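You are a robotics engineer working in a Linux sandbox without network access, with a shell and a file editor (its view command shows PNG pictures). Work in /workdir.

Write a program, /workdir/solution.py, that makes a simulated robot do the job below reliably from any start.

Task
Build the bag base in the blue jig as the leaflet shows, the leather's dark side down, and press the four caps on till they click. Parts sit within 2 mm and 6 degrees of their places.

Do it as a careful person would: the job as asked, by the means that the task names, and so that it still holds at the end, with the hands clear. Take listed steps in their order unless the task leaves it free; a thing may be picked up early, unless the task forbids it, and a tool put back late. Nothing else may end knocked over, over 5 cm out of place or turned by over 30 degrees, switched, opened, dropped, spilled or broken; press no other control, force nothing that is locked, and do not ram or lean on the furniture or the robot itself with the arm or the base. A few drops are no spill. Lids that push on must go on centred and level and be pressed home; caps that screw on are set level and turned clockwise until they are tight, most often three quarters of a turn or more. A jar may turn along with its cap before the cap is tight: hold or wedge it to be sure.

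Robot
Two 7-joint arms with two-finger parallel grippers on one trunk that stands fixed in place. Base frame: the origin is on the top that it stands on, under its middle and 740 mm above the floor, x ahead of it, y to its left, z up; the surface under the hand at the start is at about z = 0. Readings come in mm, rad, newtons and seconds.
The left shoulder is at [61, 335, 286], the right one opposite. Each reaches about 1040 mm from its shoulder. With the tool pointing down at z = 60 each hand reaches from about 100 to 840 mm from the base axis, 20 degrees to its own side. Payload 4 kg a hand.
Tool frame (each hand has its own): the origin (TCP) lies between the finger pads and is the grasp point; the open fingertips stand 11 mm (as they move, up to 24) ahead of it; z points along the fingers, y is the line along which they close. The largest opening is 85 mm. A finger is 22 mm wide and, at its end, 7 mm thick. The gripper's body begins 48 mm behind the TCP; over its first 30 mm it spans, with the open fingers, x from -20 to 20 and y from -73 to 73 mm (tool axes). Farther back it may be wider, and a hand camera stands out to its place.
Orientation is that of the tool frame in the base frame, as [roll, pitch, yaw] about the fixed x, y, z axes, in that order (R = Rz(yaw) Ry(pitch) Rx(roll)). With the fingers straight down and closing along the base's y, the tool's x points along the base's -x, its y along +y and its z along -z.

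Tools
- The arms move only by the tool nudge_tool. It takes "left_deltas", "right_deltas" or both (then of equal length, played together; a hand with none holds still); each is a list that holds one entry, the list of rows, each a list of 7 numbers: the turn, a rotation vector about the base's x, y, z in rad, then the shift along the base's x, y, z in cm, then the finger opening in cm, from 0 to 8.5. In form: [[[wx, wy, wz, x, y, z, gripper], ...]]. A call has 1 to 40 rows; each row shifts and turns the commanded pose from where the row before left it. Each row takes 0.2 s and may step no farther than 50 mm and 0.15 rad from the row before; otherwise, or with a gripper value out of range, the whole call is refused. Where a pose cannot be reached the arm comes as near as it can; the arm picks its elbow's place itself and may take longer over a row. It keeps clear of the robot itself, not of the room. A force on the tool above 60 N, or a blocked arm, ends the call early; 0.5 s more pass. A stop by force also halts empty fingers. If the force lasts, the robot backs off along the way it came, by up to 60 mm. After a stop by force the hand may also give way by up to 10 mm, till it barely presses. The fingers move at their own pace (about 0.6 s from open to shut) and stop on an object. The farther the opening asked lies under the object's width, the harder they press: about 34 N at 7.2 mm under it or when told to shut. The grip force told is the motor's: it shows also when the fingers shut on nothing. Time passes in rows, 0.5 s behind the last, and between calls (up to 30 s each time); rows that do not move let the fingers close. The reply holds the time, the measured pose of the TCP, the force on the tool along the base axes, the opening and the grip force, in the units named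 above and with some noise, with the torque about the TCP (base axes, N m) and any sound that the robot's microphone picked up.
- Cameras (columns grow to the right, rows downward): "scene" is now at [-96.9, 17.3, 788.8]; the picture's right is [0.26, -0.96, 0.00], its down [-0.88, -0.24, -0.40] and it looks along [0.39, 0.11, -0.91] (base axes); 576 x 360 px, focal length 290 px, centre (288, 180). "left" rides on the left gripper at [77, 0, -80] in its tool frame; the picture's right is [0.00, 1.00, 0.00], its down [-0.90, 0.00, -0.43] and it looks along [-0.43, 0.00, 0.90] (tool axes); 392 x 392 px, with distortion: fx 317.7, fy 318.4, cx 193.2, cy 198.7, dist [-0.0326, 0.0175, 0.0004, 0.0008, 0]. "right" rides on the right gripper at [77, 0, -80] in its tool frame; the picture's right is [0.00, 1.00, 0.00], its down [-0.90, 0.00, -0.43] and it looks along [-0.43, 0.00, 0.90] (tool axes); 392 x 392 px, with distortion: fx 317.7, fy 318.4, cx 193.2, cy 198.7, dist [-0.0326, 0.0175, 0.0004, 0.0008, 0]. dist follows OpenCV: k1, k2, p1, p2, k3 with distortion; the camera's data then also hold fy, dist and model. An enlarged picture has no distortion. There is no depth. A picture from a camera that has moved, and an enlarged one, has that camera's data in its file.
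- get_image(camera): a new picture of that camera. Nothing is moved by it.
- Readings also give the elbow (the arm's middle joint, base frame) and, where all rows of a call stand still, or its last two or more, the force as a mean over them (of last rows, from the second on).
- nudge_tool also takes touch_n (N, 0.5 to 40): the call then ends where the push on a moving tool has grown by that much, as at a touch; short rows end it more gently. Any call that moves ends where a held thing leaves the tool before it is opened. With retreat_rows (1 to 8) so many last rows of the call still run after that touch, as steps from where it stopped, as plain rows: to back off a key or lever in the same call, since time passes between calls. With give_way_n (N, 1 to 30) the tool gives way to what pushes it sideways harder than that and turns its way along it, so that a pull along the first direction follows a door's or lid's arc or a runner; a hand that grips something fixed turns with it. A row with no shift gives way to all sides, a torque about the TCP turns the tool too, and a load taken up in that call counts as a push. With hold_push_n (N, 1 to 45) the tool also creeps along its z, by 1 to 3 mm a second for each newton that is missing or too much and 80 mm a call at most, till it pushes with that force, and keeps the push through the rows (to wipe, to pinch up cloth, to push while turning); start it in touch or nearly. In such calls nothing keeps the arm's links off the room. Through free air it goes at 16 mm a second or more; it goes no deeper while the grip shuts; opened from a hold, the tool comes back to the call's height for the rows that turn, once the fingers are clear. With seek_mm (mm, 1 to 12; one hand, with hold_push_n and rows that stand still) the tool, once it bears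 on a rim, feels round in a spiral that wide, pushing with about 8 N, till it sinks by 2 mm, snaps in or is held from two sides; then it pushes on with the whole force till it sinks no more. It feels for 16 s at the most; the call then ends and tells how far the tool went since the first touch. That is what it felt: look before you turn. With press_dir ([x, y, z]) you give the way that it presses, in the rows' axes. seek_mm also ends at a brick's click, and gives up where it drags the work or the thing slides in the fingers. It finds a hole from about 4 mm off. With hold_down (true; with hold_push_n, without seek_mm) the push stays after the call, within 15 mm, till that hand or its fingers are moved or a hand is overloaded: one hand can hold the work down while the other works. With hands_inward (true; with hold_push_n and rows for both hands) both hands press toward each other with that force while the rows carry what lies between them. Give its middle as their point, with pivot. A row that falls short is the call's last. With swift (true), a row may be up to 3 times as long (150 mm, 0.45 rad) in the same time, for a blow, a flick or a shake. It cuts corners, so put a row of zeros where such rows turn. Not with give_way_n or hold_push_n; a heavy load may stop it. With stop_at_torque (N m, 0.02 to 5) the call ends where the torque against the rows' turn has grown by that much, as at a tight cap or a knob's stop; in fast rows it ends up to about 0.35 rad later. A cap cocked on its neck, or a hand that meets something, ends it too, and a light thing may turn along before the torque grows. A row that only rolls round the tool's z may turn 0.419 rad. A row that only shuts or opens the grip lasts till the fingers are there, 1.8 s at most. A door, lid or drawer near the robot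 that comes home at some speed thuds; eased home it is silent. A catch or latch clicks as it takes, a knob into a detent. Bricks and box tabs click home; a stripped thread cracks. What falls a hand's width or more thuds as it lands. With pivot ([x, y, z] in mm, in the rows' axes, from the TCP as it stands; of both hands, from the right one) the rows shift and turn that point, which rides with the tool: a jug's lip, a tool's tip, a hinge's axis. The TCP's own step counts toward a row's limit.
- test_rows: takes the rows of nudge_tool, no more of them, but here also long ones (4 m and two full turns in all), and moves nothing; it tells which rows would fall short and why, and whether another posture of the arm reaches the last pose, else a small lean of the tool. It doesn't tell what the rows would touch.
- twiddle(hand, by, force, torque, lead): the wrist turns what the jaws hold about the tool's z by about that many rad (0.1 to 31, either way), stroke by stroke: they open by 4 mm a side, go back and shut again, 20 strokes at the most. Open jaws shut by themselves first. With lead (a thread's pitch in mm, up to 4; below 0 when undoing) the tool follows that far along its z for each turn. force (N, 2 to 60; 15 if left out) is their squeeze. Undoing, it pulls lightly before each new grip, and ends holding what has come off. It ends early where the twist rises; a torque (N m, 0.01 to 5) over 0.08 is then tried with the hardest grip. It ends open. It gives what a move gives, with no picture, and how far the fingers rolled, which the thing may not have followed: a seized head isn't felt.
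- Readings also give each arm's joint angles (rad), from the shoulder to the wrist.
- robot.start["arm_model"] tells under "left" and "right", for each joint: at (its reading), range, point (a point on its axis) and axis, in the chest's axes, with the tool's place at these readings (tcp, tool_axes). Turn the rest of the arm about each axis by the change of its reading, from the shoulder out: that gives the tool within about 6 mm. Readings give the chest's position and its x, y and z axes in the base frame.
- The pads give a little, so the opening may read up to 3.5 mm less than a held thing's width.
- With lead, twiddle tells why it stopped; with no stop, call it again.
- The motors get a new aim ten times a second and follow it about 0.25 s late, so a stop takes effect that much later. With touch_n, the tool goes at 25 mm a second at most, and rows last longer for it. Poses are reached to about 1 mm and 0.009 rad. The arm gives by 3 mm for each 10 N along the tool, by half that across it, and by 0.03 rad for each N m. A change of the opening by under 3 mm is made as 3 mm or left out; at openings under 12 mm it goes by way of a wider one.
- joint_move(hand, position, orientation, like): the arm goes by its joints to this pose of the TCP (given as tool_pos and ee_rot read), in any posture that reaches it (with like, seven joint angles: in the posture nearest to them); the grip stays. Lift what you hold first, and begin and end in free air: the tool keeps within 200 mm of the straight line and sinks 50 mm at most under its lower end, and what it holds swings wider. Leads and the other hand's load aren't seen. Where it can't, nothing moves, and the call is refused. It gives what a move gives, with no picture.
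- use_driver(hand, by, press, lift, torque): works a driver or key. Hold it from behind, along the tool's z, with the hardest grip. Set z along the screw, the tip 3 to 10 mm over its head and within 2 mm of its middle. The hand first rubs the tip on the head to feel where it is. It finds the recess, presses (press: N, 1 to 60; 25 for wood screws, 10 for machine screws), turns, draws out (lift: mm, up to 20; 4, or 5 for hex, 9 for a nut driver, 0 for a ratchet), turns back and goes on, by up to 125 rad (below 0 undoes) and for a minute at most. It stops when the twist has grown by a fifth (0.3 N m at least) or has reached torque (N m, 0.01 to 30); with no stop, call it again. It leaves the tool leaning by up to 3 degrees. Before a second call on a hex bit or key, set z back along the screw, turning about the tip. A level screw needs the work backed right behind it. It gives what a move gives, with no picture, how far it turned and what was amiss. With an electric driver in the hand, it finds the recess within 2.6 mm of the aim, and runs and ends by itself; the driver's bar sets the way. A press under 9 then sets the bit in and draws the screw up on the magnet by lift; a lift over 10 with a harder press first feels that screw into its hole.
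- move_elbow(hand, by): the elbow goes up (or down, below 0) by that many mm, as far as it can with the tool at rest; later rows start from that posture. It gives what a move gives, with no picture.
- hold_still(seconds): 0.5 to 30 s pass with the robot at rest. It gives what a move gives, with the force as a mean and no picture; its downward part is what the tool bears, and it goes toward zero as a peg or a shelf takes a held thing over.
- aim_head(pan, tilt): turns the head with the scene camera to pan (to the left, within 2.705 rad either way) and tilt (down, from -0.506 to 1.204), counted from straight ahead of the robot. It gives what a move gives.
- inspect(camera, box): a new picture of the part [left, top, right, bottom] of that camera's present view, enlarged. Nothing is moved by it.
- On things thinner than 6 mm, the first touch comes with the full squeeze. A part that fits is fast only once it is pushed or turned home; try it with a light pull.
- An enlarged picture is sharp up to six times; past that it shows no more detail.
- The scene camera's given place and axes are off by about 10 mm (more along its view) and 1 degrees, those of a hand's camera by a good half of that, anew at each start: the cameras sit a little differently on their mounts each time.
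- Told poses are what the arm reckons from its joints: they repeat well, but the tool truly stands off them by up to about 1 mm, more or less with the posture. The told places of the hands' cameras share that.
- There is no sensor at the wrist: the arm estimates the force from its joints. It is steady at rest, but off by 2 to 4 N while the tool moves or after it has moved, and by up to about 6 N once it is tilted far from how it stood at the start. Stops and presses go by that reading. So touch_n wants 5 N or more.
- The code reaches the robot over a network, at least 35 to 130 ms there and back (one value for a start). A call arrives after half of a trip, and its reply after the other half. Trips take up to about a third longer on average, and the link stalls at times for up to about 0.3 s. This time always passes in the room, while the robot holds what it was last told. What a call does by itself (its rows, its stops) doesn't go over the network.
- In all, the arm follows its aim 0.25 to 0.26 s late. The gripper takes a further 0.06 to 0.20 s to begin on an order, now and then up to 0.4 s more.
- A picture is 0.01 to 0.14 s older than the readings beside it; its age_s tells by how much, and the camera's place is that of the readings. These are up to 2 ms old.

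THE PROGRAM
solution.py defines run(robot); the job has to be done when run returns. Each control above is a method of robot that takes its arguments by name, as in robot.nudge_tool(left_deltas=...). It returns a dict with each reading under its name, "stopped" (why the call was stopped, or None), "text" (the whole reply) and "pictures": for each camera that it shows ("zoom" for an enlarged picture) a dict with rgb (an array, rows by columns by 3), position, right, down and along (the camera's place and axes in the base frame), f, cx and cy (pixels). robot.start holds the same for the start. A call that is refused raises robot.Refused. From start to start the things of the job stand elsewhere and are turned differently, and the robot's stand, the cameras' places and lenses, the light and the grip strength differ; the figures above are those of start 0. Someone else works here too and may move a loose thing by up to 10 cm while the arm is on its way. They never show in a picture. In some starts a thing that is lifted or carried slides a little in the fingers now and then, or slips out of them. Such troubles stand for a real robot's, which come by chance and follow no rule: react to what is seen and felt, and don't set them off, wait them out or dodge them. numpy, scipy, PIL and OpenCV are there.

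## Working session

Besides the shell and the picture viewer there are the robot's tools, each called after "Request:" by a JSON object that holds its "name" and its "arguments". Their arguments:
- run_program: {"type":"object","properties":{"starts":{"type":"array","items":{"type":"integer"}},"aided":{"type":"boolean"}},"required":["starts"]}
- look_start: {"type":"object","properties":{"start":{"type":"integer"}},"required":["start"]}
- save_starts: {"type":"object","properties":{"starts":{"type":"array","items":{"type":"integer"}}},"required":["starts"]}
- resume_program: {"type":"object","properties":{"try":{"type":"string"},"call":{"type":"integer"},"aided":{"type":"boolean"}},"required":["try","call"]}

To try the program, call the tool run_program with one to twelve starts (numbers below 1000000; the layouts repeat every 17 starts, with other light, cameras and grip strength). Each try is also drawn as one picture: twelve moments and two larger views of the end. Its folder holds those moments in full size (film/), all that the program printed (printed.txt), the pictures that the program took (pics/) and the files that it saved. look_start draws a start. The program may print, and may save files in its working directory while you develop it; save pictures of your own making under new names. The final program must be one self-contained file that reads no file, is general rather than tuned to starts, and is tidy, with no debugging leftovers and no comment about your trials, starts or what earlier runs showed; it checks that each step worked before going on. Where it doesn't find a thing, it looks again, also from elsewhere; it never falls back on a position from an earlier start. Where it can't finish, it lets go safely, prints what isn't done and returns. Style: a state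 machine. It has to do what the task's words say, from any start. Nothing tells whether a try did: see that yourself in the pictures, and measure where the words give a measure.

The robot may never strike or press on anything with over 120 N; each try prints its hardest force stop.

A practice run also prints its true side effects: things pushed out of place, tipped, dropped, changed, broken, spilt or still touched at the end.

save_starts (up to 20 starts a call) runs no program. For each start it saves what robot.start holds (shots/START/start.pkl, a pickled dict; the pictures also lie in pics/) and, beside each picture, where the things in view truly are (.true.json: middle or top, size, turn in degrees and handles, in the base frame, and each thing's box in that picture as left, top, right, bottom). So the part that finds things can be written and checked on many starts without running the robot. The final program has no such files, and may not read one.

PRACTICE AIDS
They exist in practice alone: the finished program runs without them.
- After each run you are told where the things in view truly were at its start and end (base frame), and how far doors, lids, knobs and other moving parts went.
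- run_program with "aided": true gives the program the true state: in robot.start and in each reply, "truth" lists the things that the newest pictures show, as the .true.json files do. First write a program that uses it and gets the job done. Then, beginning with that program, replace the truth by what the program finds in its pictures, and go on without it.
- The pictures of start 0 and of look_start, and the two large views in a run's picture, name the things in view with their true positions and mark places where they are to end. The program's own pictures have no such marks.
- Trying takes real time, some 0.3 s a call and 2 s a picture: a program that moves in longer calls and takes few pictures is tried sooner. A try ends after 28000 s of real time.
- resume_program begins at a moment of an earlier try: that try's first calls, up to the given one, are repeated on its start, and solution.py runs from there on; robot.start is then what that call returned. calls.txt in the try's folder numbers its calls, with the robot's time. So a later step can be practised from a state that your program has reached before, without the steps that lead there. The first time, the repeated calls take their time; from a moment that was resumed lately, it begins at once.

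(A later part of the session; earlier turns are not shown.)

```bash
cd /workdir && ls && ls src runs && cat src/00_head.py src/10_geom.py src/20_picture.py
```

```text
cal0.py
conv.py
e1.py
e2.py
e3.py
e4.py
e5.py
e6.py
kin.py
m0.py
mont.py
pics
runs
shots
solution.py
src
start0
vis0.py
xlib.py
runs:
002_start1
003_start1
004_start0
004_start10
004_start11
004_start12
004_start2
004_start3
004_start4
004_start5
004_start6
004_start7
004_start8
004_start9
005_start3
006_start3
007_start3
008_start3
009_start3
010_start1
010_start10
010_start14
010_start2
010_start7
010_start9

src:
00_head.py
10_geom.py
20_picture.py
30_arm.py
"""Build the bag base in the blue jig: four feet, three panels, four caps.

The scene camera finds the parts roughly. The hand cameras, calibrated on the
jig's pockets, measure them and their places finely. A state machine (class
Builder) looks at the jig, fetches the next part, fits it and checks it.
Lengths are in mm, angles in rad, forces in N.
"""

from dataclasses import dataclass

import cv2
import numpy as np
from scipy.optimize import least_squares
from scipy.spatial.transform import Rotation

# Heights over the table.
BOARD_TOP = 9.0
RACK_TOP = 21.0
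JIG_TOP = 28.0
POCKET_FLOOR = 23.0
PEG_TOP = 15.0

# Sizes of the parts.
JIG_SIZE = (240.0, 90.0)
PANEL_SIZE = (200.0, 56.0)
PANELS = {"leather": 4.0, "stiffener": 3.0, "lining": 3.0}  # thicknesses, in the leaflet's order
PATTERN = np.array([[75.0, 15, 0], [75, -15, 0], [-75, 15, 0], [-75, -15, 0]])  # pockets and holes
POCKET_RADIUS = 8.0
HOLE_RADIUS = 2.7
HEAD_RADIUS = 7.5
HEAD_HEIGHT = 8.0
PIN_RADIUS = 2.0
FOOT_HEIGHT = 24.0
PIN_TOP = POCKET_FLOOR + FOOT_HEIGHT
CAP_RADIUS = 7.5
CAP_CROWN_RADIUS = 7.0
CAP_HEIGHT = 7.6

# The hand.
FINGERTIP = 24.0  # from the TCP to the closed fingertips, the point that poses here stand for
DOWN = np.diag([-1.0, 1.0, -1.0])
UP = np.array([0.0, 0.0, 1.0])
WRIST_LENGTH = 333.5  # from the fingertips back to the wrist's middle
WRIST_REACH = (245.0, 730.0)  # least and greatest distance of the wrist from the shoulder
TRAVEL_HEIGHT = 85.0
PARK_WAY_HEIGHT = 310.0  # clears the leaflet
PARKS = {"left": (400.0, 450.0, 430.0), "right": (420.0, -420.0, 430.0)}


class Setback(Exception):
    """A step did not work; the state machine looks again and goes on from there."""


# ---------------------------------------------------------------- geometry

def unit(v):
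    return v / np.linalg.norm(v, axis=-1, keepdims=True)


def heading(angle):
    angle = np.asarray(angle, float)
    return np.stack([np.cos(angle), np.sin(angle), np.zeros_like(angle)], -1)


def wrap(angle, period=2 * np.pi):
    return (angle + period / 2) % period - period / 2


def level_distance(a, b):
    return float(np.hypot(a[0] - b[0], a[1] - b[1]))


def at_height(point, z):
    return np.array([point[0], point[1], z], float)


@dataclass
class Frame:
    """A place and three axes (the columns of R)."""
    p: np.ndarray
    R: np.ndarray

    @staticmethod
    def level(point, yaw=0.0):
        return Frame(np.array(point, float), Rotation.from_rotvec(UP * yaw).as_matrix())

    @property
    def yaw(self):
        return float(np.arctan2(self.R[1, 0], self.R[0, 0]))

    @property
    def tilt(self):
        return float(np.arccos(np.clip(self.R[2, 2], -1, 1)))

    def outer(self, points):
        return self.p + np.asarray(points, float) @ self.R.T

    def inner(self, points):
        return (np.asarray(points, float) - self.p) @ self.R

    def times(self, other):
        return Frame(self.outer(other.p), self.R @ other.R)

    def inverse(self):
        return Frame(-self.p @ self.R, self.R.T)

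    def moved(self, step):
        """This frame shifted by step[:3] and turned by step[3:], along its own axes."""
        return self.times(Frame(np.asarray(step[:3], float), Rotation.from_rotvec(step[3:6]).as_matrix()))


def pose(point, yaw, lean=0.0, roll=0.0):
    """A hand's pose: the fingertips' place, then yaw, lean (camera side up) and roll."""
    return np.array([*point, yaw, lean, roll], float)


def hand_frame(hand_pose):
    return Frame(hand_pose[:3].copy(), Rotation.from_euler("ZYX", hand_pose[3:]).as_matrix() @ DOWN)


def hand_pose(frame, near_yaw):
    yaw, lean, roll = Rotation.from_matrix(frame.R @ DOWN).as_euler("ZYX")
    return pose(frame.p, near_yaw + wrap(yaw - near_yaw), lean, roll)


def raised(start, by):
    return start + np.array([0, 0, by, 0, 0, 0])


def finger_rise(gap):
    """How far the fingertips draw back from their closed place at this opening."""
    return 57.0 - np.sqrt(57.15 ** 2 - (gap / 2 - 6) ** 2)


# ---------------------------------------------------------------- pictures

def told_camera(data):
    axes = np.array([data["right"], data["down"], data["along"]], float).T
    return Frame(np.array(data["position"], float), Rotation.from_matrix(axes).as_matrix())


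class Picture:
    """A picture with its camera; `error` is how the camera truly stands off its told place."""

    def __init__(self, data, error=np.zeros(6), wood=np.ones(3)):
        self.rgb = np.asarray(data["rgb"], np.float32)
        self.told = told_camera(data)
        self.camera = self.told.moved(error)
        self.focal = np.array([data["f"], data.get("fy", data["f"])], float)
        self.middle = np.array([data["cx"], data["cy"]], float) - 0.5
        self.size = np.array(self.rgb.shape[1::-1])
        self.wood = np.asarray(wood, np.float32)

    def project(self, points):
        seen = self.camera.inner(points)
        return self.middle + self.focal * seen[..., :2] / np.maximum(seen[..., 2:], 1.0)

    def rays(self, pixels):
        flat = (np.asarray(pixels, float) - self.middle) / self.focal
        return unit(np.concatenate([flat, np.ones_like(flat[..., :1])], -1) @ self.camera.R.T)

    def on_plane(self, pixels, z):
        rays = self.rays(pixels)
        return self.camera.p + rays * (z - self.camera.p[2]) / rays[..., 2:]

    def shows(self, points, margin=2):
        pixels = self.project(points)
        return np.all((pixels >= margin) & (pixels <= self.size - 1 - margin), axis=-1)

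    def sample(self, points):
        """The colours at a two-dimensional array of points."""
        pixels = self.project(points).astype(np.float32)
        return cv2.remap(self.rgb, pixels[..., 0], pixels[..., 1], cv2.INTER_LINEAR, borderMode=cv2.BORDER_REPLICATE)

    def pixels_per_mm(self, point):
        return float(self.focal[0] / self.camera.inner(point)[2])

    def plan(self, frame, half, scale):
        """The frame's xy plane seen from straight above: colours, and each pixel's point."""
        xs, ys = (np.arange(-h, h + 1e-6, 1 / scale) for h in np.broadcast_to(half, 2))
        grid = np.stack([*np.meshgrid(xs, ys), np.zeros((len(ys), len(xs)))], -1)
        points = frame.outer(grid)
        return self.sample(points), points

    def tints(self, colours):
        """Redness and yellowness (logs of R/G and G/B), counted from those of the board's wood."""
        logs = np.log(colours + 4.0) - np.log(self.wood + 4.0)
        return logs[..., 0] - logs[..., 1], logs[..., 1] - logs[..., 2]
```

```bash
cd /workdir && cat src/30_arm.py e6.py
```

```text
# ---------------------------------------------------------------- robot

class Camera:
    """Takes enlarged pictures of chosen places."""

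    def __init__(self, robot, name):
        self.robot = robot
        self.name = name
        self.lens = robot.start["pictures"][name]
        self.error = np.zeros(6)
        self.wood = np.ones(3)

    def picture(self, told, points=None):
        """A picture of these points (or of the whole view) by the camera at its told place."""
        view = Picture(self.lens)
        view.camera = told.moved(self.error)
        low, high = np.zeros(2), view.size.astype(float)
        if points is not None:
            pixels = view.project(np.reshape(points, (-1, 3)))
            span = np.clip(np.max(np.ptp(pixels, axis=0) / view.size), 1 / 6, 1) * view.size
            low = np.clip((pixels.min(0) + pixels.max(0) - span) / 2, 0, view.size - span)
            high = low + span
        reply = self.robot.inspect(camera=self.name, box=[int(round(v)) for v in (*low, *high)])
        return Picture(reply["pictures"]["zoom"], self.error, self.wood)


class Arm:
    """One arm with its gripper and camera. Heights are over the table as this arm feels it."""

    def __init__(self, robot, name):
        self.robot = robot
        self.name = name
        self.side = 1 if name == "left" else -1
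        self.camera = Camera(robot, name)
        self.reply = robot.start
        self.gap = 85.0
        self.table = 0.0
        self.calibrated = False
        self.parked = False
        self.shoulder = np.array(robot.start["arm_model"][name]["point"][1]) + robot.start["chest position"]
        self.aim = hand_pose(self.frame, 0.0)
        self.mount = self.frame.inverse().times(told_camera(self.camera.lens))

    # -- readings

    def reading(self, key):
        return self.reply[f"{self.name}_{key}"]

    @property
    def frame(self):
        axes = Rotation.from_euler("xyz", self.reading("ee_rot")).as_matrix()
        return Frame(np.array(self.reading("tool_pos")) + FINGERTIP * axes[:, 2] - UP * self.table, axes)

    @property
    def pose(self):
        return hand_pose(self.frame, self.aim[3])

    @property
    def opening(self):
        return self.reading("finger_gap")

    @property
    def lens_place(self):
        """The camera's true place in the hand."""
        return self.mount.moved(self.camera.error)

    def look(self, points=None):
        picture = self.camera.picture(self.frame.times(self.mount), points)
        for frame in (picture.told, picture.camera):
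            frame.p[2] -= self.table
        return picture

    # -- reach

    def bearing(self, point):
        return float(np.arctan2(point[1] - self.shoulder[1], point[0] - self.shoulder[0]))

    def wound(self, point, yaw):
        """The same yaw, in the turn that the wrist's last joint can take at this point."""
        middle = self.bearing(point) + self.side * np.pi
        return middle + wrap(yaw - middle)

    def comfort(self, target):
        """How far (mm) the wrist stays from being too near the shoulder or too far from it."""
        wrist = hand_frame(target).outer([0, 0, -WRIST_LENGTH])
        distance = np.linalg.norm(wrist - self.shoulder)
        return min(distance - WRIST_REACH[0], WRIST_REACH[1] - distance)

    def reaches(self, *path):
        rows = self.rows(path, step=150.0, turn=0.6)
        text = self.robot.test_rows(**{f"{self.name}_deltas": [rows]})["text"]
        return "fall short" not in text

    # -- moves

    def rows(self, path, step, turn=0.13):
        poses = [self.aim]
        for target in path:
            start = poses[-1]
            swing = np.abs(target[3:] - start[3:])
            length = np.linalg.norm(target[:3] - start[:3]) + FINGERTIP * swing[1:].sum()
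            count = int(max(1, np.ceil(length / step), np.ceil(np.linalg.norm(swing) / turn)))
            poses += [start + (target - start) * (k + 1) / count for k in range(count)]
        frames = [hand_frame(p).moved([0, 0, -FINGERTIP, 0, 0, 0]) for p in poses]
        return [[*Rotation.from_matrix(b.R @ a.R.T).as_rotvec().tolist(), *((b.p - a.p) / 10).tolist(), self.gap / 10]
                for a, b in zip(frames, frames[1:])]

    def play(self, rows, **options):
        self.parked = False
        self.reply = self.robot.nudge_tool(**{f"{self.name}_deltas": [rows]}, **options)
        return self.reply["stopped"]

    def move(self, *path, step=30.0):
        """Go through free air along these poses."""
        for _ in range(2):
            rows = self.rows(path, step)
            stopped = None
            while rows and not stopped:
                stopped = self.play(rows[:40])
                rows = rows[40:]
            self.aim = path[-1].copy()
            miss = self.pose - self.aim
            if not stopped and np.linalg.norm(miss[:3]) < 2.5 and np.abs(miss[3:]).max() < 0.025:
                return
            self.aim = self.pose
            if stopped:
                raise Setback(f"the {self.name} arm was stopped: {stopped}")
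            path = path[-1:]
        raise Setback(f"the {self.name} arm fell short")

    def lower(self, z, force=7.0, step=2.5):
        """Go straight down to this height, or to a touch. Tells whether it touched."""
        target = pose(at_height(self.aim, z), *self.aim[3:])
        rows = self.rows([target], step)
        stopped = None
        while rows and not stopped:
            stopped = self.play(rows[:40], touch_n=force)
            rows = rows[40:]
        self.aim[2] = self.pose[2] if stopped else z
        if stopped and "as much as was asked" not in stopped:
            self.aim = self.pose
            raise Setback(f"the {self.name} arm was stopped: {stopped}")
        return bool(stopped)

    def settle(self, target, tolerance=0.3):
        """Come down on a pose again and again, correcting the aim, till the reading agrees."""
        offset = np.zeros(6)
        for attempt in range(7):
            self.move(raised(target + offset, 3) + [0, 0, 0, 0.03 * (attempt > 0), 0, 0], target + offset, step=12.0)
            miss = self.pose - target
            if np.hypot(miss[0], miss[1]) < tolerance + 0.03 * attempt and abs(miss[3]) < 0.004:
                return
            offset -= miss * (1.0 if attempt == 0 else 0.6)

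    def grip(self, gap):
        self.gap = float(gap)
        self.play([[0, 0, 0, 0, 0, 0, self.gap / 10]] * 3)

    def rise(self, z):
        """Go straight up to this height, if lower."""
        if self.aim[2] < z:
            self.move(pose(at_height(self.aim, z), *self.aim[3:]), step=20.0)

    def park(self):
        """Stand high at the arm's own side with the elbow up, clear of the other arm and of the view."""
        if self.parked:
            return
        home = pose(PARKS[self.name], self.side * np.pi / 2)
        self.rise(PARK_WAY_HEIGHT)
        if self.calibrated:
            self.move(pose(at_height(home, PARK_WAY_HEIGHT), home[3]), home, step=45.0)
        tcp = hand_frame(home).moved([0, 0, -FINGERTIP, 0, 0, 0])
        bearing = self.side * self.bearing(home)
        like = [-bearing, 0.2, 0.0, 1.2, 0.0, 1.7, np.pi / 2 + bearing]
        self.reply = self.robot.joint_move(hand=self.name, position=(tcp.p + UP * self.table).tolist(), like=like,
                                           orientation=Rotation.from_matrix(tcp.R).as_euler("xyz").tolist())
        self.aim = home
        self.parked = True


import pickle
def run(robot):
    L,R=Arm(robot,'left'),Arm(robot,'right')
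    log=open('log.txt','w'); P=lambda *a:print(*a,file=log,flush=True)
    np.set_printoptions(precision=2,suppress=True,linewidth=200)
    T={t['name']:t for t in robot.start['truth']}
    J=np.array(T['blue base jig']['centre']); J[2]=28
    for a in (R,L):
        try: a.park()
        except robot.Refused as e: P('refused',a.name,e)
        P(a.name,a.pose,a.reading('joint angles'),a.reading('elbow'),a.reply['t'],a.reply['stopped'])
    robot.aim_head(pan=0.0,tilt=1.2)
    S=Camera(robot,'scene'); d=robot.get_image(camera='scene')['pictures']['scene']; told=told_camera(d)
    out={'scene':[Picture(d)]}
    for x in (120,390):
        for y in (-370,-30,310):
            out['scene'].append(S.picture(told,[[x+i*150,y+j*190,10] for i in(-1,1) for j in (-1,1)]))
    for a in (L,R):
        out[a.name]=[]
        a.gap=85
        a.move(pose([260,J[1],310],a.side*np.pi/2),step=45)
        for yaw,dist in ((1.57,270),(2.6,200),(1.57,190),(0.7,190),(0,190)):
            f=hand_frame(pose([0,0,0],a.side*yaw)).times(a.mount)
            a.move(pose(J-f.R[:,2]*dist-f.p,a.side*yaw))
            out[a.name].append(a.look())
            P(a.name,a.pose,a.reading('joint angles'),a.reading('elbow'))
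        a.gap=0; a.move(pose(J+[0,0,8],0.)); a.lower(20,step=1); P('touch',a.pose)
        a.rise(100)
        if a is R:
            a.gap=66
            for y in (270,240):
                for x in (172,260): P(x,y,robot.test_rows(right_deltas=[a.rows([pose([x,J[1]+y,110],-np.pi/2),pose([x,J[1]+y,14],-np.pi/2)],150,.6)])['text'])
        a.calibrated=True; a.park()
    pickle.dump({k:[(p.rgb.astype(np.uint8),p.told.p,p.told.R,p.focal,p.middle) for p in v] for k,v in out.items()},open('data.pkl','wb'))
```

```bash
cd /workdir && for s in 1 2 7 9 10 14; do echo == $s; cat runs/010_start$s/log.txt; done; ls runs/010_start1 runs/010_start1/pics; cat mont.py; cat vis0.py cal0.py
```

```text
== 1
right [ 419.76 -420.    430.2    -1.57   -0.     -0.  ] [-0.283, 0.152, -0.047, 1.222, 0.01, 1.77, 1.81] [119.0, -352.9, 701.9] 7.3 None
left [399.99 450.05 430.1    1.57   0.     0.  ] [-0.312, 0.122, 0.038, 1.257, -0.005, 1.763, 1.916] [107.2, 351.3, 703.0] 10.9 None
left [221.49 -86.95 167.4    1.57  -0.     0.  ] [0.794, 0.522, -0.607, 1.663, 0.332, 1.063, 0.068] [209.0, 187.0, 653.1]
left [229.44 -50.91 104.5    2.6   -0.     0.  ] [0.93, 0.504, -0.305, 1.864, 0.199, 0.805, -0.794] [185.1, 172.0, 655.1]
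left [221.34 -53.    95.7    1.57   0.    -0.  ] [0.778, 0.567, -0.567, 1.874, 0.41, 0.817, 0.01] [224.2, 177.9, 643.0]
left [215.59 -52.66  95.7    0.7    0.    -0.  ] [0.632, 0.642, -0.819, 1.878, 0.6, 0.885, 0.695] [265.0, 189.0, 625.0]
left [213.5  -49.29  95.7    0.     0.    -0.  ] [0.539, 0.716, -0.995, 1.89, 0.742, 0.953, 1.257] [298.0, 197.1, 607.1]
touch [219.05 -47.44  28.1    0.     0.    -0.  ]
right [219.56  -9.5  167.6   -1.57  -0.    -0.  ] [0.607, 0.332, -0.635, 1.944, 0.241, 0.946, 0.213] [173.0, -259.0, 685.1]
right [226.9  -43.17 104.7   -2.6   -0.     0.  ] [0.771, 0.358, -0.337, 2.126, 0.176, 0.689, -0.684] [167.9, -233.1, 681.1]
right [221.46 -43.97  95.3   -1.57  -0.01  -0.  ] [0.595, 0.419, -0.595, 2.14, 0.37, 0.688, 0.133] [202.8, -241.1, 672.1]
right [219.23 -44.48  96.4   -0.69  -0.    -0.  ] [0.419, 0.492, -0.86, 2.142, 0.559, 0.747, 0.801] [241.0, -258.0, 658.9]
right [218.87 -46.46  95.4    0.    -0.     0.  ] [0.304, 0.574, -1.049, 2.152, 0.71, 0.812, 1.337] [275.9, -271.1, 642.0]
touch [221.5  -46.84  27.9    0.     0.    -0.  ]
172 270 every row is in reach
260 270 every row is in reach
172 240 every row is in reach
260 240 every row is in reach
== 2
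right [ 420.16 -419.9   430.2    -1.57    0.     -0.  ] [-0.286, 0.154, -0.049, 1.218, 0.007, 1.772, 1.808] [120.1, -353.0, 702.1] 14.5 None
left [399.81 450.   429.9    1.57   0.    -0.  ] [-0.281, 0.12, 0.073, 1.258, -0.01, 1.763, 1.929] [108.2, 349.0, 702.9] 18.1 None
left [220.51 -37.8  168.5    1.57   0.    -0.  ] [0.691, 0.426, -0.641, 1.815, 0.298, 0.998, 0.115] [195.0, 226.9, 671.1]
left [230.04  -2.21 104.7    2.6   -0.     0.  ] [0.843, 0.428, -0.33, 2.005, 0.197, 0.74, -0.756] [179.0, 205.1, 670.0]
left [220.69  -3.25  96.3    1.57   0.    -0.  ] [0.682, 0.489, -0.595, 2.023, 0.401, 0.744, 0.049] [215.0, 212.8, 659.0]
left [215.12  -1.1   96.5    0.7    0.    -0.  ] [0.518, 0.565, -0.857, 2.03, 0.593, 0.81, 0.717] [255.8, 227.1, 643.9]
left [213.9    3.67  96.3   -0.     0.    -0.01] [0.408, 0.644, -1.044, 2.042, 0.737, 0.881, 1.272] [291.0, 239.1, 625.9]
touch [219.7    3.01  28.    -0.     0.    -0.  ]
right [220.26  40.9  169.1   -1.57   0.    -0.  ] [0.723, 0.422, -0.6, 1.805, 0.278, 1.0, 0.134] [191.0, -223.0, 670.8]
right [227.52   7.8  105.5   -2.6   -0.    -0.  ] [0.88, 0.431, -0.298, 1.99, 0.176, 0.747, -0.745] [175.0, -200.1, 668.9]
right [220.19   6.55  96.7   -1.58  -0.    -0.  ] [0.703, 0.49, -0.567, 2.005, 0.372, 0.752, 0.072] [213.0, -209.0, 659.1]
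right [217.59   4.98  96.5   -0.71   0.    -0.  ] [0.538, 0.565, -0.826, 2.009, 0.567, 0.813, 0.745] [254.0, -222.7, 643.8]
right [218.     2.36  96.4    0.     0.    -0.  ] [0.435, 0.646, -1.009, 2.014, 0.716, 0.89, 1.302] [288.9, -233.0, 625.1]
touch [220.75   3.91  28.1   -0.    -0.    -0.  ]
172 270 every row is in reach
260 270 every row is in reach
172 240 every row is in reach
260 240 every row is in reach
== 7
right [ 419.86 -420.    430.4    -1.57    0.     -0.  ] [-0.332, 0.154, -0.103, 1.22, 0.016, 1.77, 1.805] [118.9, -356.0, 701.8] 4.8 None
left [399.79 449.82 430.2    1.57  -0.     0.  ] [-0.372, 0.124, -0.037, 1.253, 0.005, 1.763, 1.908] [106.0, 354.1, 703.0] 8.7 None
left [219.79  17.17 168.1    1.57  -0.     0.  ] [0.55, 0.328, -0.696, 1.962, 0.26, 0.944, 0.195] [176.0, 267.0, 685.1]
left [225.48  48.26 104.9    2.6   -0.    -0.  ] [0.731, 0.353, -0.386, 2.142, 0.208, 0.686, -0.716] [169.9, 239.0, 681.9]
left [219.06  50.15  95.6    1.57  -0.    -0.  ] [0.553, 0.415, -0.644, 2.164, 0.4, 0.679, 0.098] [205.1, 248.1, 671.8]
left [218.12  51.65  96.5    0.7   -0.    -0.  ] [0.393, 0.485, -0.883, 2.164, 0.572, 0.74, 0.782] [239.9, 263.9, 659.7]
left [218.03  53.46  95.9   -0.01   0.    -0.  ] [0.264, 0.585, -1.091, 2.166, 0.728, 0.822, 1.325] [282.0, 279.1, 639.9]
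touch [220.6   52.54  28.2   -0.     0.    -0.  ]
right [221.59  92.5  168.5   -1.57   0.    -0.  ] [0.806, 0.527, -0.599, 1.646, 0.328, 1.072, 0.073] [208.9, -184.1, 650.9]
right [229.88  57.93 105.2   -2.6    0.    -0.  ] [0.946, 0.511, -0.295, 1.843, 0.197, 0.813, -0.796] [184.1, -166.9, 654.1]
right [221.09  59.75  96.3   -1.57   0.     0.  ] [0.775, 0.581, -0.586, 1.855, 0.428, 0.831, -0.002] [227.0, -175.0, 640.1]
right [215.71  58.04  96.4   -0.7   -0.    -0.  ] [0.646, 0.651, -0.815, 1.857, 0.599, 0.899, 0.695] [265.0, -184.1, 623.0]
right [213.35  54.49  96.9    0.    -0.    -0.  ] [0.555, 0.723, -0.991, 1.869, 0.738, 0.97, 1.262] [297.0, -192.9, 605.0]
touch [219.8   52.61  28.     0.     0.    -0.  ]
172 270 right hand would fall short: row 3, 4 (row 3: the arm would meet the robot's body; short by 20.0 mm and 0.122 rad; no clear posture reaches the last pose from here; it does with the tool turned by [0.0, 0.262, 0.0] rad about the base axes)
260 270 every row is in reach
172 240 right hand would fall short: row 4 (row 4: the arm would meet the robot's body; short by 57.0 mm and 0.0 rad; no clear posture reaches the last pose from here; it does with the tool turned by [0.0, 0.262, 0.0] rad about the base axes)
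260 240 every row is in reach
== 9
right [ 419.59 -420.    429.9    -1.57    0.     -0.  ] [-0.255, 0.15, -0.007, 1.225, 0.002, 1.768, 1.815] [118.9, -351.1, 702.0] 13.3 None
left [399.99 449.85 429.9    1.56   0.    -0.  ] [-0.311, 0.12, 0.042, 1.258, -0.009, 1.759, 1.927] [107.0, 351.1, 703.8] 16.8 None
left [218.13 -84.55 167.6    1.57  -0.    -0.01] [0.792, 0.513, -0.618, 1.677, 0.339, 1.058, 0.052] [208.1, 190.0, 654.0]
left [226.75 -52.25 105.     2.6   -0.    -0.  ] [0.932, 0.504, -0.314, 1.861, 0.206, 0.81, -0.812] [185.1, 170.8, 654.9]
left [217.99 -51.7   95.9    1.57   0.    -0.  ] [0.777, 0.564, -0.576, 1.883, 0.415, 0.815, -0.003] [223.2, 178.9, 643.1]
left [215.56 -48.9   95.5    0.7   -0.    -0.  ] [0.637, 0.634, -0.806, 1.888, 0.593, 0.876, 0.7] [261.9, 190.1, 628.0]
left [215.5  -45.09  96.4    0.    -0.    -0.  ] [0.524, 0.714, -1.005, 1.901, 0.749, 0.953, 1.253] [298.9, 201.1, 607.9]
touch [219.7  -47.59  27.5   -0.     0.    -0.  ]
right [219.01  -6.57 167.9   -1.57  -0.     0.  ] [0.63, 0.332, -0.614, 1.937, 0.234, 0.946, 0.209] [172.1, -257.0, 685.0]
right [228.31 -40.51 104.6   -2.6    0.     0.  ] [0.792, 0.358, -0.316, 2.122, 0.173, 0.686, -0.686] [166.0, -231.0, 681.1]
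right [219.61 -40.4   95.7   -1.57   0.    -0.  ] [0.613, 0.417, -0.583, 2.138, 0.358, 0.682, 0.136] [200.9, -239.1, 672.2]
right [214.56 -43.93  95.9   -0.7    0.     0.  ] [0.452, 0.471, -0.822, 2.155, 0.531, 0.721, 0.81] [231.9, -255.0, 662.9]
right [212.77 -47.39  95.2   -0.    -0.     0.  ] [0.319, 0.56, -1.038, 2.164, 0.698, 0.794, 1.33] [271.0, -269.1, 645.2]
touch [219.7  -46.54  27.8   -0.    -0.    -0.  ]
172 270 every row is in reach
260 270 every row is in reach
172 240 every row is in reach
260 240 every row is in reach
== 10
right [ 420.04 -420.3   430.4    -1.57   -0.      0.  ] [-0.29, 0.15, -0.056, 1.222, 0.012, 1.766, 1.812] [118.0, -353.1, 701.8] 4.7 None
left [400.01 449.45 430.5    1.57  -0.    -0.  ] [-0.344, 0.124, -0.003, 1.253, 0.002, 1.765, 1.911] [107.0, 353.0, 703.0] 7.6 None
left [221.21  15.4  168.2    1.57  -0.    -0.  ] [0.527, 0.34, -0.728, 1.955, 0.279, 0.951, 0.18] [181.0, 268.2, 683.8]
left [227.69  49.75 104.5    2.6    0.    -0.  ] [0.707, 0.354, -0.408, 2.145, 0.225, 0.682, -0.726] [172.9, 241.2, 681.0]
left [220.79  49.9   95.8    1.57   0.    -0.  ] [0.511, 0.429, -0.7, 2.161, 0.442, 0.691, 0.059] [212.9, 251.9, 669.9]
left [217.22  50.97  95.5    0.7    0.    -0.  ] [0.36, 0.511, -0.937, 2.164, 0.614, 0.756, 0.737] [250.9, 267.1, 655.0]
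left [216.5   52.44  95.4   -0.     0.     0.  ] [0.26, 0.609, -1.124, 2.164, 0.759, 0.848, 1.279] [290.0, 278.0, 634.1]
touch [220.2   53.56  27.7    0.     0.    -0.  ]
right [222.19  92.33 167.7   -1.57  -0.01  -0.  ] [0.827, 0.525, -0.569, 1.642, 0.316, 1.072, 0.086] [206.1, -181.0, 652.0]
right [229.94  55.86 104.6   -2.6   -0.     0.  ] [0.96, 0.511, -0.272, 1.843, 0.18, 0.817, -0.777] [181.9, -166.0, 654.0]
right [222.59  57.7   95.6   -1.56  -0.    -0.  ] [0.799, 0.572, -0.539, 1.855, 0.391, 0.826, 0.04] [221.0, -172.8, 641.1]
right [218.02  57.28  96.4   -0.69  -0.01  -0.  ] [0.66, 0.644, -0.791, 1.855, 0.586, 0.895, 0.716] [260.9, -183.1, 625.0]
right [215.77  53.99  96.     0.    -0.01   0.  ] [0.56, 0.709, -0.967, 1.876, 0.728, 0.949, 1.276] [293.0, -193.0, 609.1]
touch [220.85  52.49  27.8    0.    -0.     0.  ]
172 270 right hand would fall short: row 3, 4 (row 3: the arm would meet the other arm; short by 67.0 mm and 0.384 rad; no clear posture reaches the last pose from here; it does with the tool turned by [0.0, 0.262, 0.0] rad about the base axes)
260 270 every row is in reach
172 240 every row is in reach
260 240 every row is in reach
== 14
right [ 419.76 -420.4   430.2    -1.57    0.     -0.  ] [-0.321, 0.154, -0.091, 1.22, 0.014, 1.77, 1.805] [119.1, -354.9, 702.1] 3.8 None
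left [399.66 450.45 430.4    1.57   0.     0.  ] [-0.407, 0.127, -0.073, 1.25, 0.009, 1.766, 1.906] [107.0, 355.9, 702.9] 6.6 None
left [219.96  16.45 167.4    1.57  -0.     0.  ] [0.531, 0.335, -0.721, 1.962, 0.271, 0.942, 0.19] [180.0, 268.1, 684.1]
left [226.63  49.46 104.5    2.6   -0.    -0.  ] [0.709, 0.356, -0.405, 2.142, 0.215, 0.684, -0.712] [172.9, 240.9, 681.1]
left [220.19  49.8   95.8    1.57  -0.    -0.  ] [0.545, 0.419, -0.66, 2.161, 0.414, 0.686, 0.089] [207.0, 248.9, 672.0]
left [217.26  49.6   96.1    0.7   -0.    -0.  ] [0.386, 0.496, -0.899, 2.161, 0.585, 0.745, 0.77] [244.2, 264.0, 658.1]
left [216.25  52.99  95.7   -0.    -0.     0.  ] [0.278, 0.585, -1.089, 2.166, 0.73, 0.827, 1.309] [281.0, 275.9, 640.0]
touch [220.    52.66  27.8    0.     0.    -0.  ]
right [220.99  93.33 167.    -1.57  -0.    -0.  ] [0.817, 0.531, -0.59, 1.644, 0.326, 1.07, 0.072] [208.2, -181.8, 651.1]
right [229.52  57.17 104.2   -2.6    0.     0.  ] [0.953, 0.513, -0.286, 1.845, 0.192, 0.812, -0.796] [183.1, -165.9, 653.0]
right [222.09  58.55  96.    -1.57  -0.    -0.  ] [0.792, 0.574, -0.555, 1.854, 0.4, 0.829, 0.023] [223.0, -174.0, 640.9]
right [217.2   56.99  95.3   -0.7   -0.    -0.  ] [0.649, 0.653, -0.806, 1.855, 0.597, 0.899, 0.698] [265.1, -184.0, 623.2]
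right [214.65  53.87  95.3    0.    -0.    -0.01] [0.557, 0.724, -0.983, 1.866, 0.735, 0.97, 1.265] [297.9, -192.1, 603.8]
touch [220.6   52.31  27.7    0.     0.     0.  ]
172 270 right hand would fall short: row 3, 4 (row 3: the arm would meet the robot's body; short by 19.0 mm and 0.105 rad; no clear posture reaches the last pose from here; it does with the tool turned by [0.0, 0.262, 0.0] rad about the base axes)
260 270 every row is in reach
172 240 every row is in reach
260 240 every row is in reach
runs/010_start1:
calls.txt
data.pkl
film
film.png
log.txt
pics
printed.txt
solution.py

runs/010_start1/pics:
000_left.json
000_left.png
000_right.json
000_right.png
000_scene.json
000_scene.png
007_scene.json
007_scene.png
008_zoom.json
008_zoom.png
009_zoom.json
009_zoom.png
010_zoom.json
010_zoom.png
011_zoom.json
011_zoom.png
012_zoom.json
012_zoom.png
013_zoom.json
013_zoom.png
017_zoom.json
017_zoom.png
019_zoom.json
019_zoom.png
022_zoom.json
022_zoom.png
024_zoom.json
024_zoom.png
026_zoom.json
026_zoom.png
038_zoom.json
038_zoom.png
041_zoom.json
041_zoom.png
043_zoom.json
043_zoom.png
045_zoom.json
045_zoom.png
048_zoom.json
048_zoom.png
import sys
from PIL import Image, ImageDraw
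out=sys.argv[1]; cols=int(sys.argv[2]); sc=float(sys.argv[3]); fs=sys.argv[4:]
ims=[Image.open(f).convert('RGB') for f in fs]
ims=[i.resize((int(i.width*sc),int(i.height*sc)),Image.LANCZOS) for i in ims]
w=max(i.width for i in ims);h=max(i.height for i in ims)
W=Image.new('RGB',(w*cols,h*((len(ims)+cols-1)//cols)))
for k,i in enumerate(ims):
    W.paste(i,((k%cols)*w,(k//cols)*h))
    ImageDraw.Draw(W).text(((k%cols)*w+3,(k//cols)*h+3),fs[k].split('/')[-1],fill=(255,255,0))
W.save(out)
import numpy as np, cv2, pickle
from scipy.spatial.transform import Rotation as Ro
from scipy.optimize import least_squares
np.set_printoptions(precision=3,suppress=True,linewidth=200)
class View:
    def __init__(s,p,d=np.zeros(6)):
        s.rgb=p['rgb']; s.img=p['rgb'].astype(np.float32)
        s.R0=Ro.from_matrix(np.array([p['right'],p['down'],p['along']]).T).as_matrix(); s.c0=np.array(p['position'],float)
        s.fx=p['f']; s.fy=p.get('fy',p['f']); s.cx=p['cx']-0.5; s.cy=p['cy']-0.5; s.k=np.array(p.get('dist',np.zeros(5)),float)
        s.set(d)
    def set(s,d):
        s.c=s.c0+s.R0@d[:3]; s.R=s.R0@Ro.from_rotvec(d[3:6]).as_matrix(); return s
    def proj(s,P):
        q=(np.asarray(P,float)-s.c)@s.R; x=q[...,0]/q[...,2]; y=q[...,1]/q[...,2]
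        k1,k2,p1,p2,k3=s.k; r=x*x+y*y; g=1+r*(k1+r*(k2+r*k3))
        return np.stack([s.fx*(x*g+2*p1*x*y+p2*(r+2*x*x))+s.cx,s.fy*(y*g+p1*(r+2*y*y)+2*p2*x*y)+s.cy],-1)
    def ray(s,uv):
        K=np.array([[s.fx,0,s.cx],[0,s.fy,s.cy],[0,0,1]])
        n=cv2.undistortPoints(np.asarray(uv,float).reshape(-1,1,2),K,s.k).reshape(np.shape(uv))
        return np.concatenate([n,np.ones(n.shape[:-1]+(1,))],-1)@s.R.T
    def hit(s,uv,z):
        r=s.ray(uv); return s.c+r*((z-s.c[2])/r[...,2:])
    def sample(s,P,img=None):
        uv=s.proj(P).astype(np.float32)
        return cv2.remap(s.img if img is None else img,uv[...,0],uv[...,1],cv2.INTER_CUBIC,borderMode=cv2.BORDER_REPLICATE)
    def rect(s,C,half,ppm):
        g=np.arange(-half,half+1e-6,1/ppm); X,Y=np.meshgrid(g,g,indexing='ij')
        return s.sample(np.stack([C[0]-X,C[1]-Y,0*X+C[2]],-1))
def circle(v,C,r,w,score,n=72,it=2):
    C=np.array(C,float)
    a=np.arange(n)*2*np.pi/n; U=np.stack([np.cos(a),np.sin(a),0*a],-1)
    for _ in range(it):
        t=np.linspace(r-w,r+w,61)
        pr=v.sample(C+U[:,None]*t[None,:,None])
        g=score(np.gradient(cv2.GaussianBlur(pr,(0,0),1.5,sigmaY=0.5),axis=1))
        k=np.clip(g.argmax(1),1,59); i=np.arange(n)
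        rad=t[k]+(t[1]-t[0])*np.clip(0.5*(g[i,k-1]-g[i,k+1])/(g[i,k-1]-2*g[i,k]+g[i,k+1]-1e-9),-1,1)
        E=C+U*rad[:,None]
        f=least_squares(lambda p:np.hypot(E[:,0]-p[0],E[:,1]-p[1])-p[2],[C[0],C[1],r],loss='cauchy',f_scale=0.1)
        C[:2]=f.x[:2]; w=max(w/2,0.8)
    return C,f.x[2],np.median(abs(f.fun))
def find(v,C,r,search,score):
    ppm=3; im=v.rect(C,search+r+2,ppm); im=cv2.GaussianBlur(im,(0,0),1)
    g=np.arange(-r-1,r+1+1e-6,1/ppm); X,Y=np.meshgrid(g,g,indexing='ij'); rr=np.hypot(X,Y)+1e-9
    ring=np.exp(-0.5*((rr-r)/0.4)**2)
    gx=score(np.gradient(im,axis=0)); gy=score(np.gradient(im,axis=1))
    s=cv2.filter2D(gx,-1,(ring*X/rr).astype('f'))+cv2.filter2D(gy,-1,(ring*Y/rr).astype('f'))
    m=int((r+2)*ppm); s[:m]=s[-m:]=-1e9; s[:,:m]=s[:,-m:]=-1e9
    i,j=np.unravel_index(s.argmax(),s.shape); h=search+r+2
    return np.array([C[0]-(i/ppm-h),C[1]-(j/ppm-h),C[2]])
from vis0 import *
D='runs/006_start3/'
V=[View(pickle.load(open(D+f'c{k}.pkl','rb'))[0]) for k in range(14)]
P0=np.array([[220+a,53+b,28.] for a in(-15,15) for b in (-75,75)])
lum=lambda g:g[...,2]
d=np.zeros(6);P=P0.copy()
for rnd in range(2):
    obs=[]
    for k,v in enumerate(V):
        v.set(d)
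        for j in range(4):
            uv=v.proj(P[j])
            if uv.min()<20 or uv.max()>372: continue
            c=find(v,P[j],7.7,12 if rnd==0 else 2,lum); c,r,e=circle(v,c,7.7,1.5,lum)
            if e<0.25: obs.append((k,j,v.proj(c),r,e))
    def res(x,nf=False):
        out=[]
        for k,j,uv,r,e in obs:
            v=V[k].set(x[:6]); q=v.proj(x[6:18].reshape(4,3)[j])
            if len(x)>18: q=(q-[v.cx,v.cy])*(1+x[18])+[v.cx,v.cy]+x[19:21]
            out.append(q-uv)
        return np.ravel(out)
    f=least_squares(res,np.r_[d,P.ravel()],loss='soft_l1',f_scale=0.3); d=f.x[:6]; P=f.x[6:].reshape(4,3)
    print(len(obs),d[:3],np.degrees(d[3:]),P,np.std(f.fun),np.median([o[3] for o in obs]),np.median([o[4] for o in obs]))
for k in range(14): print(k,np.ravel([f.fun[2*i:2*i+2] for i,o in enumerate(obs) if o[0]==k]))
f=least_squares(res,np.r_[f.x,0,0,0],loss='soft_l1',f_scale=0.3); print(f.x,np.std(f.fun))
np.save('/tmp/d.npy',d)
```

```bash
cd /workdir && python mont.py /tmp/a.png 3 1 runs/010_start1/pics/0{08,09,10,11,12,13}_zoom.png && python mont.py /tmp/b.png 5 0.9 runs/010_start1/pics/0{17,19,22,24,26,38,41,43,45,48}_zoom.png
```

```text
(no output)
```

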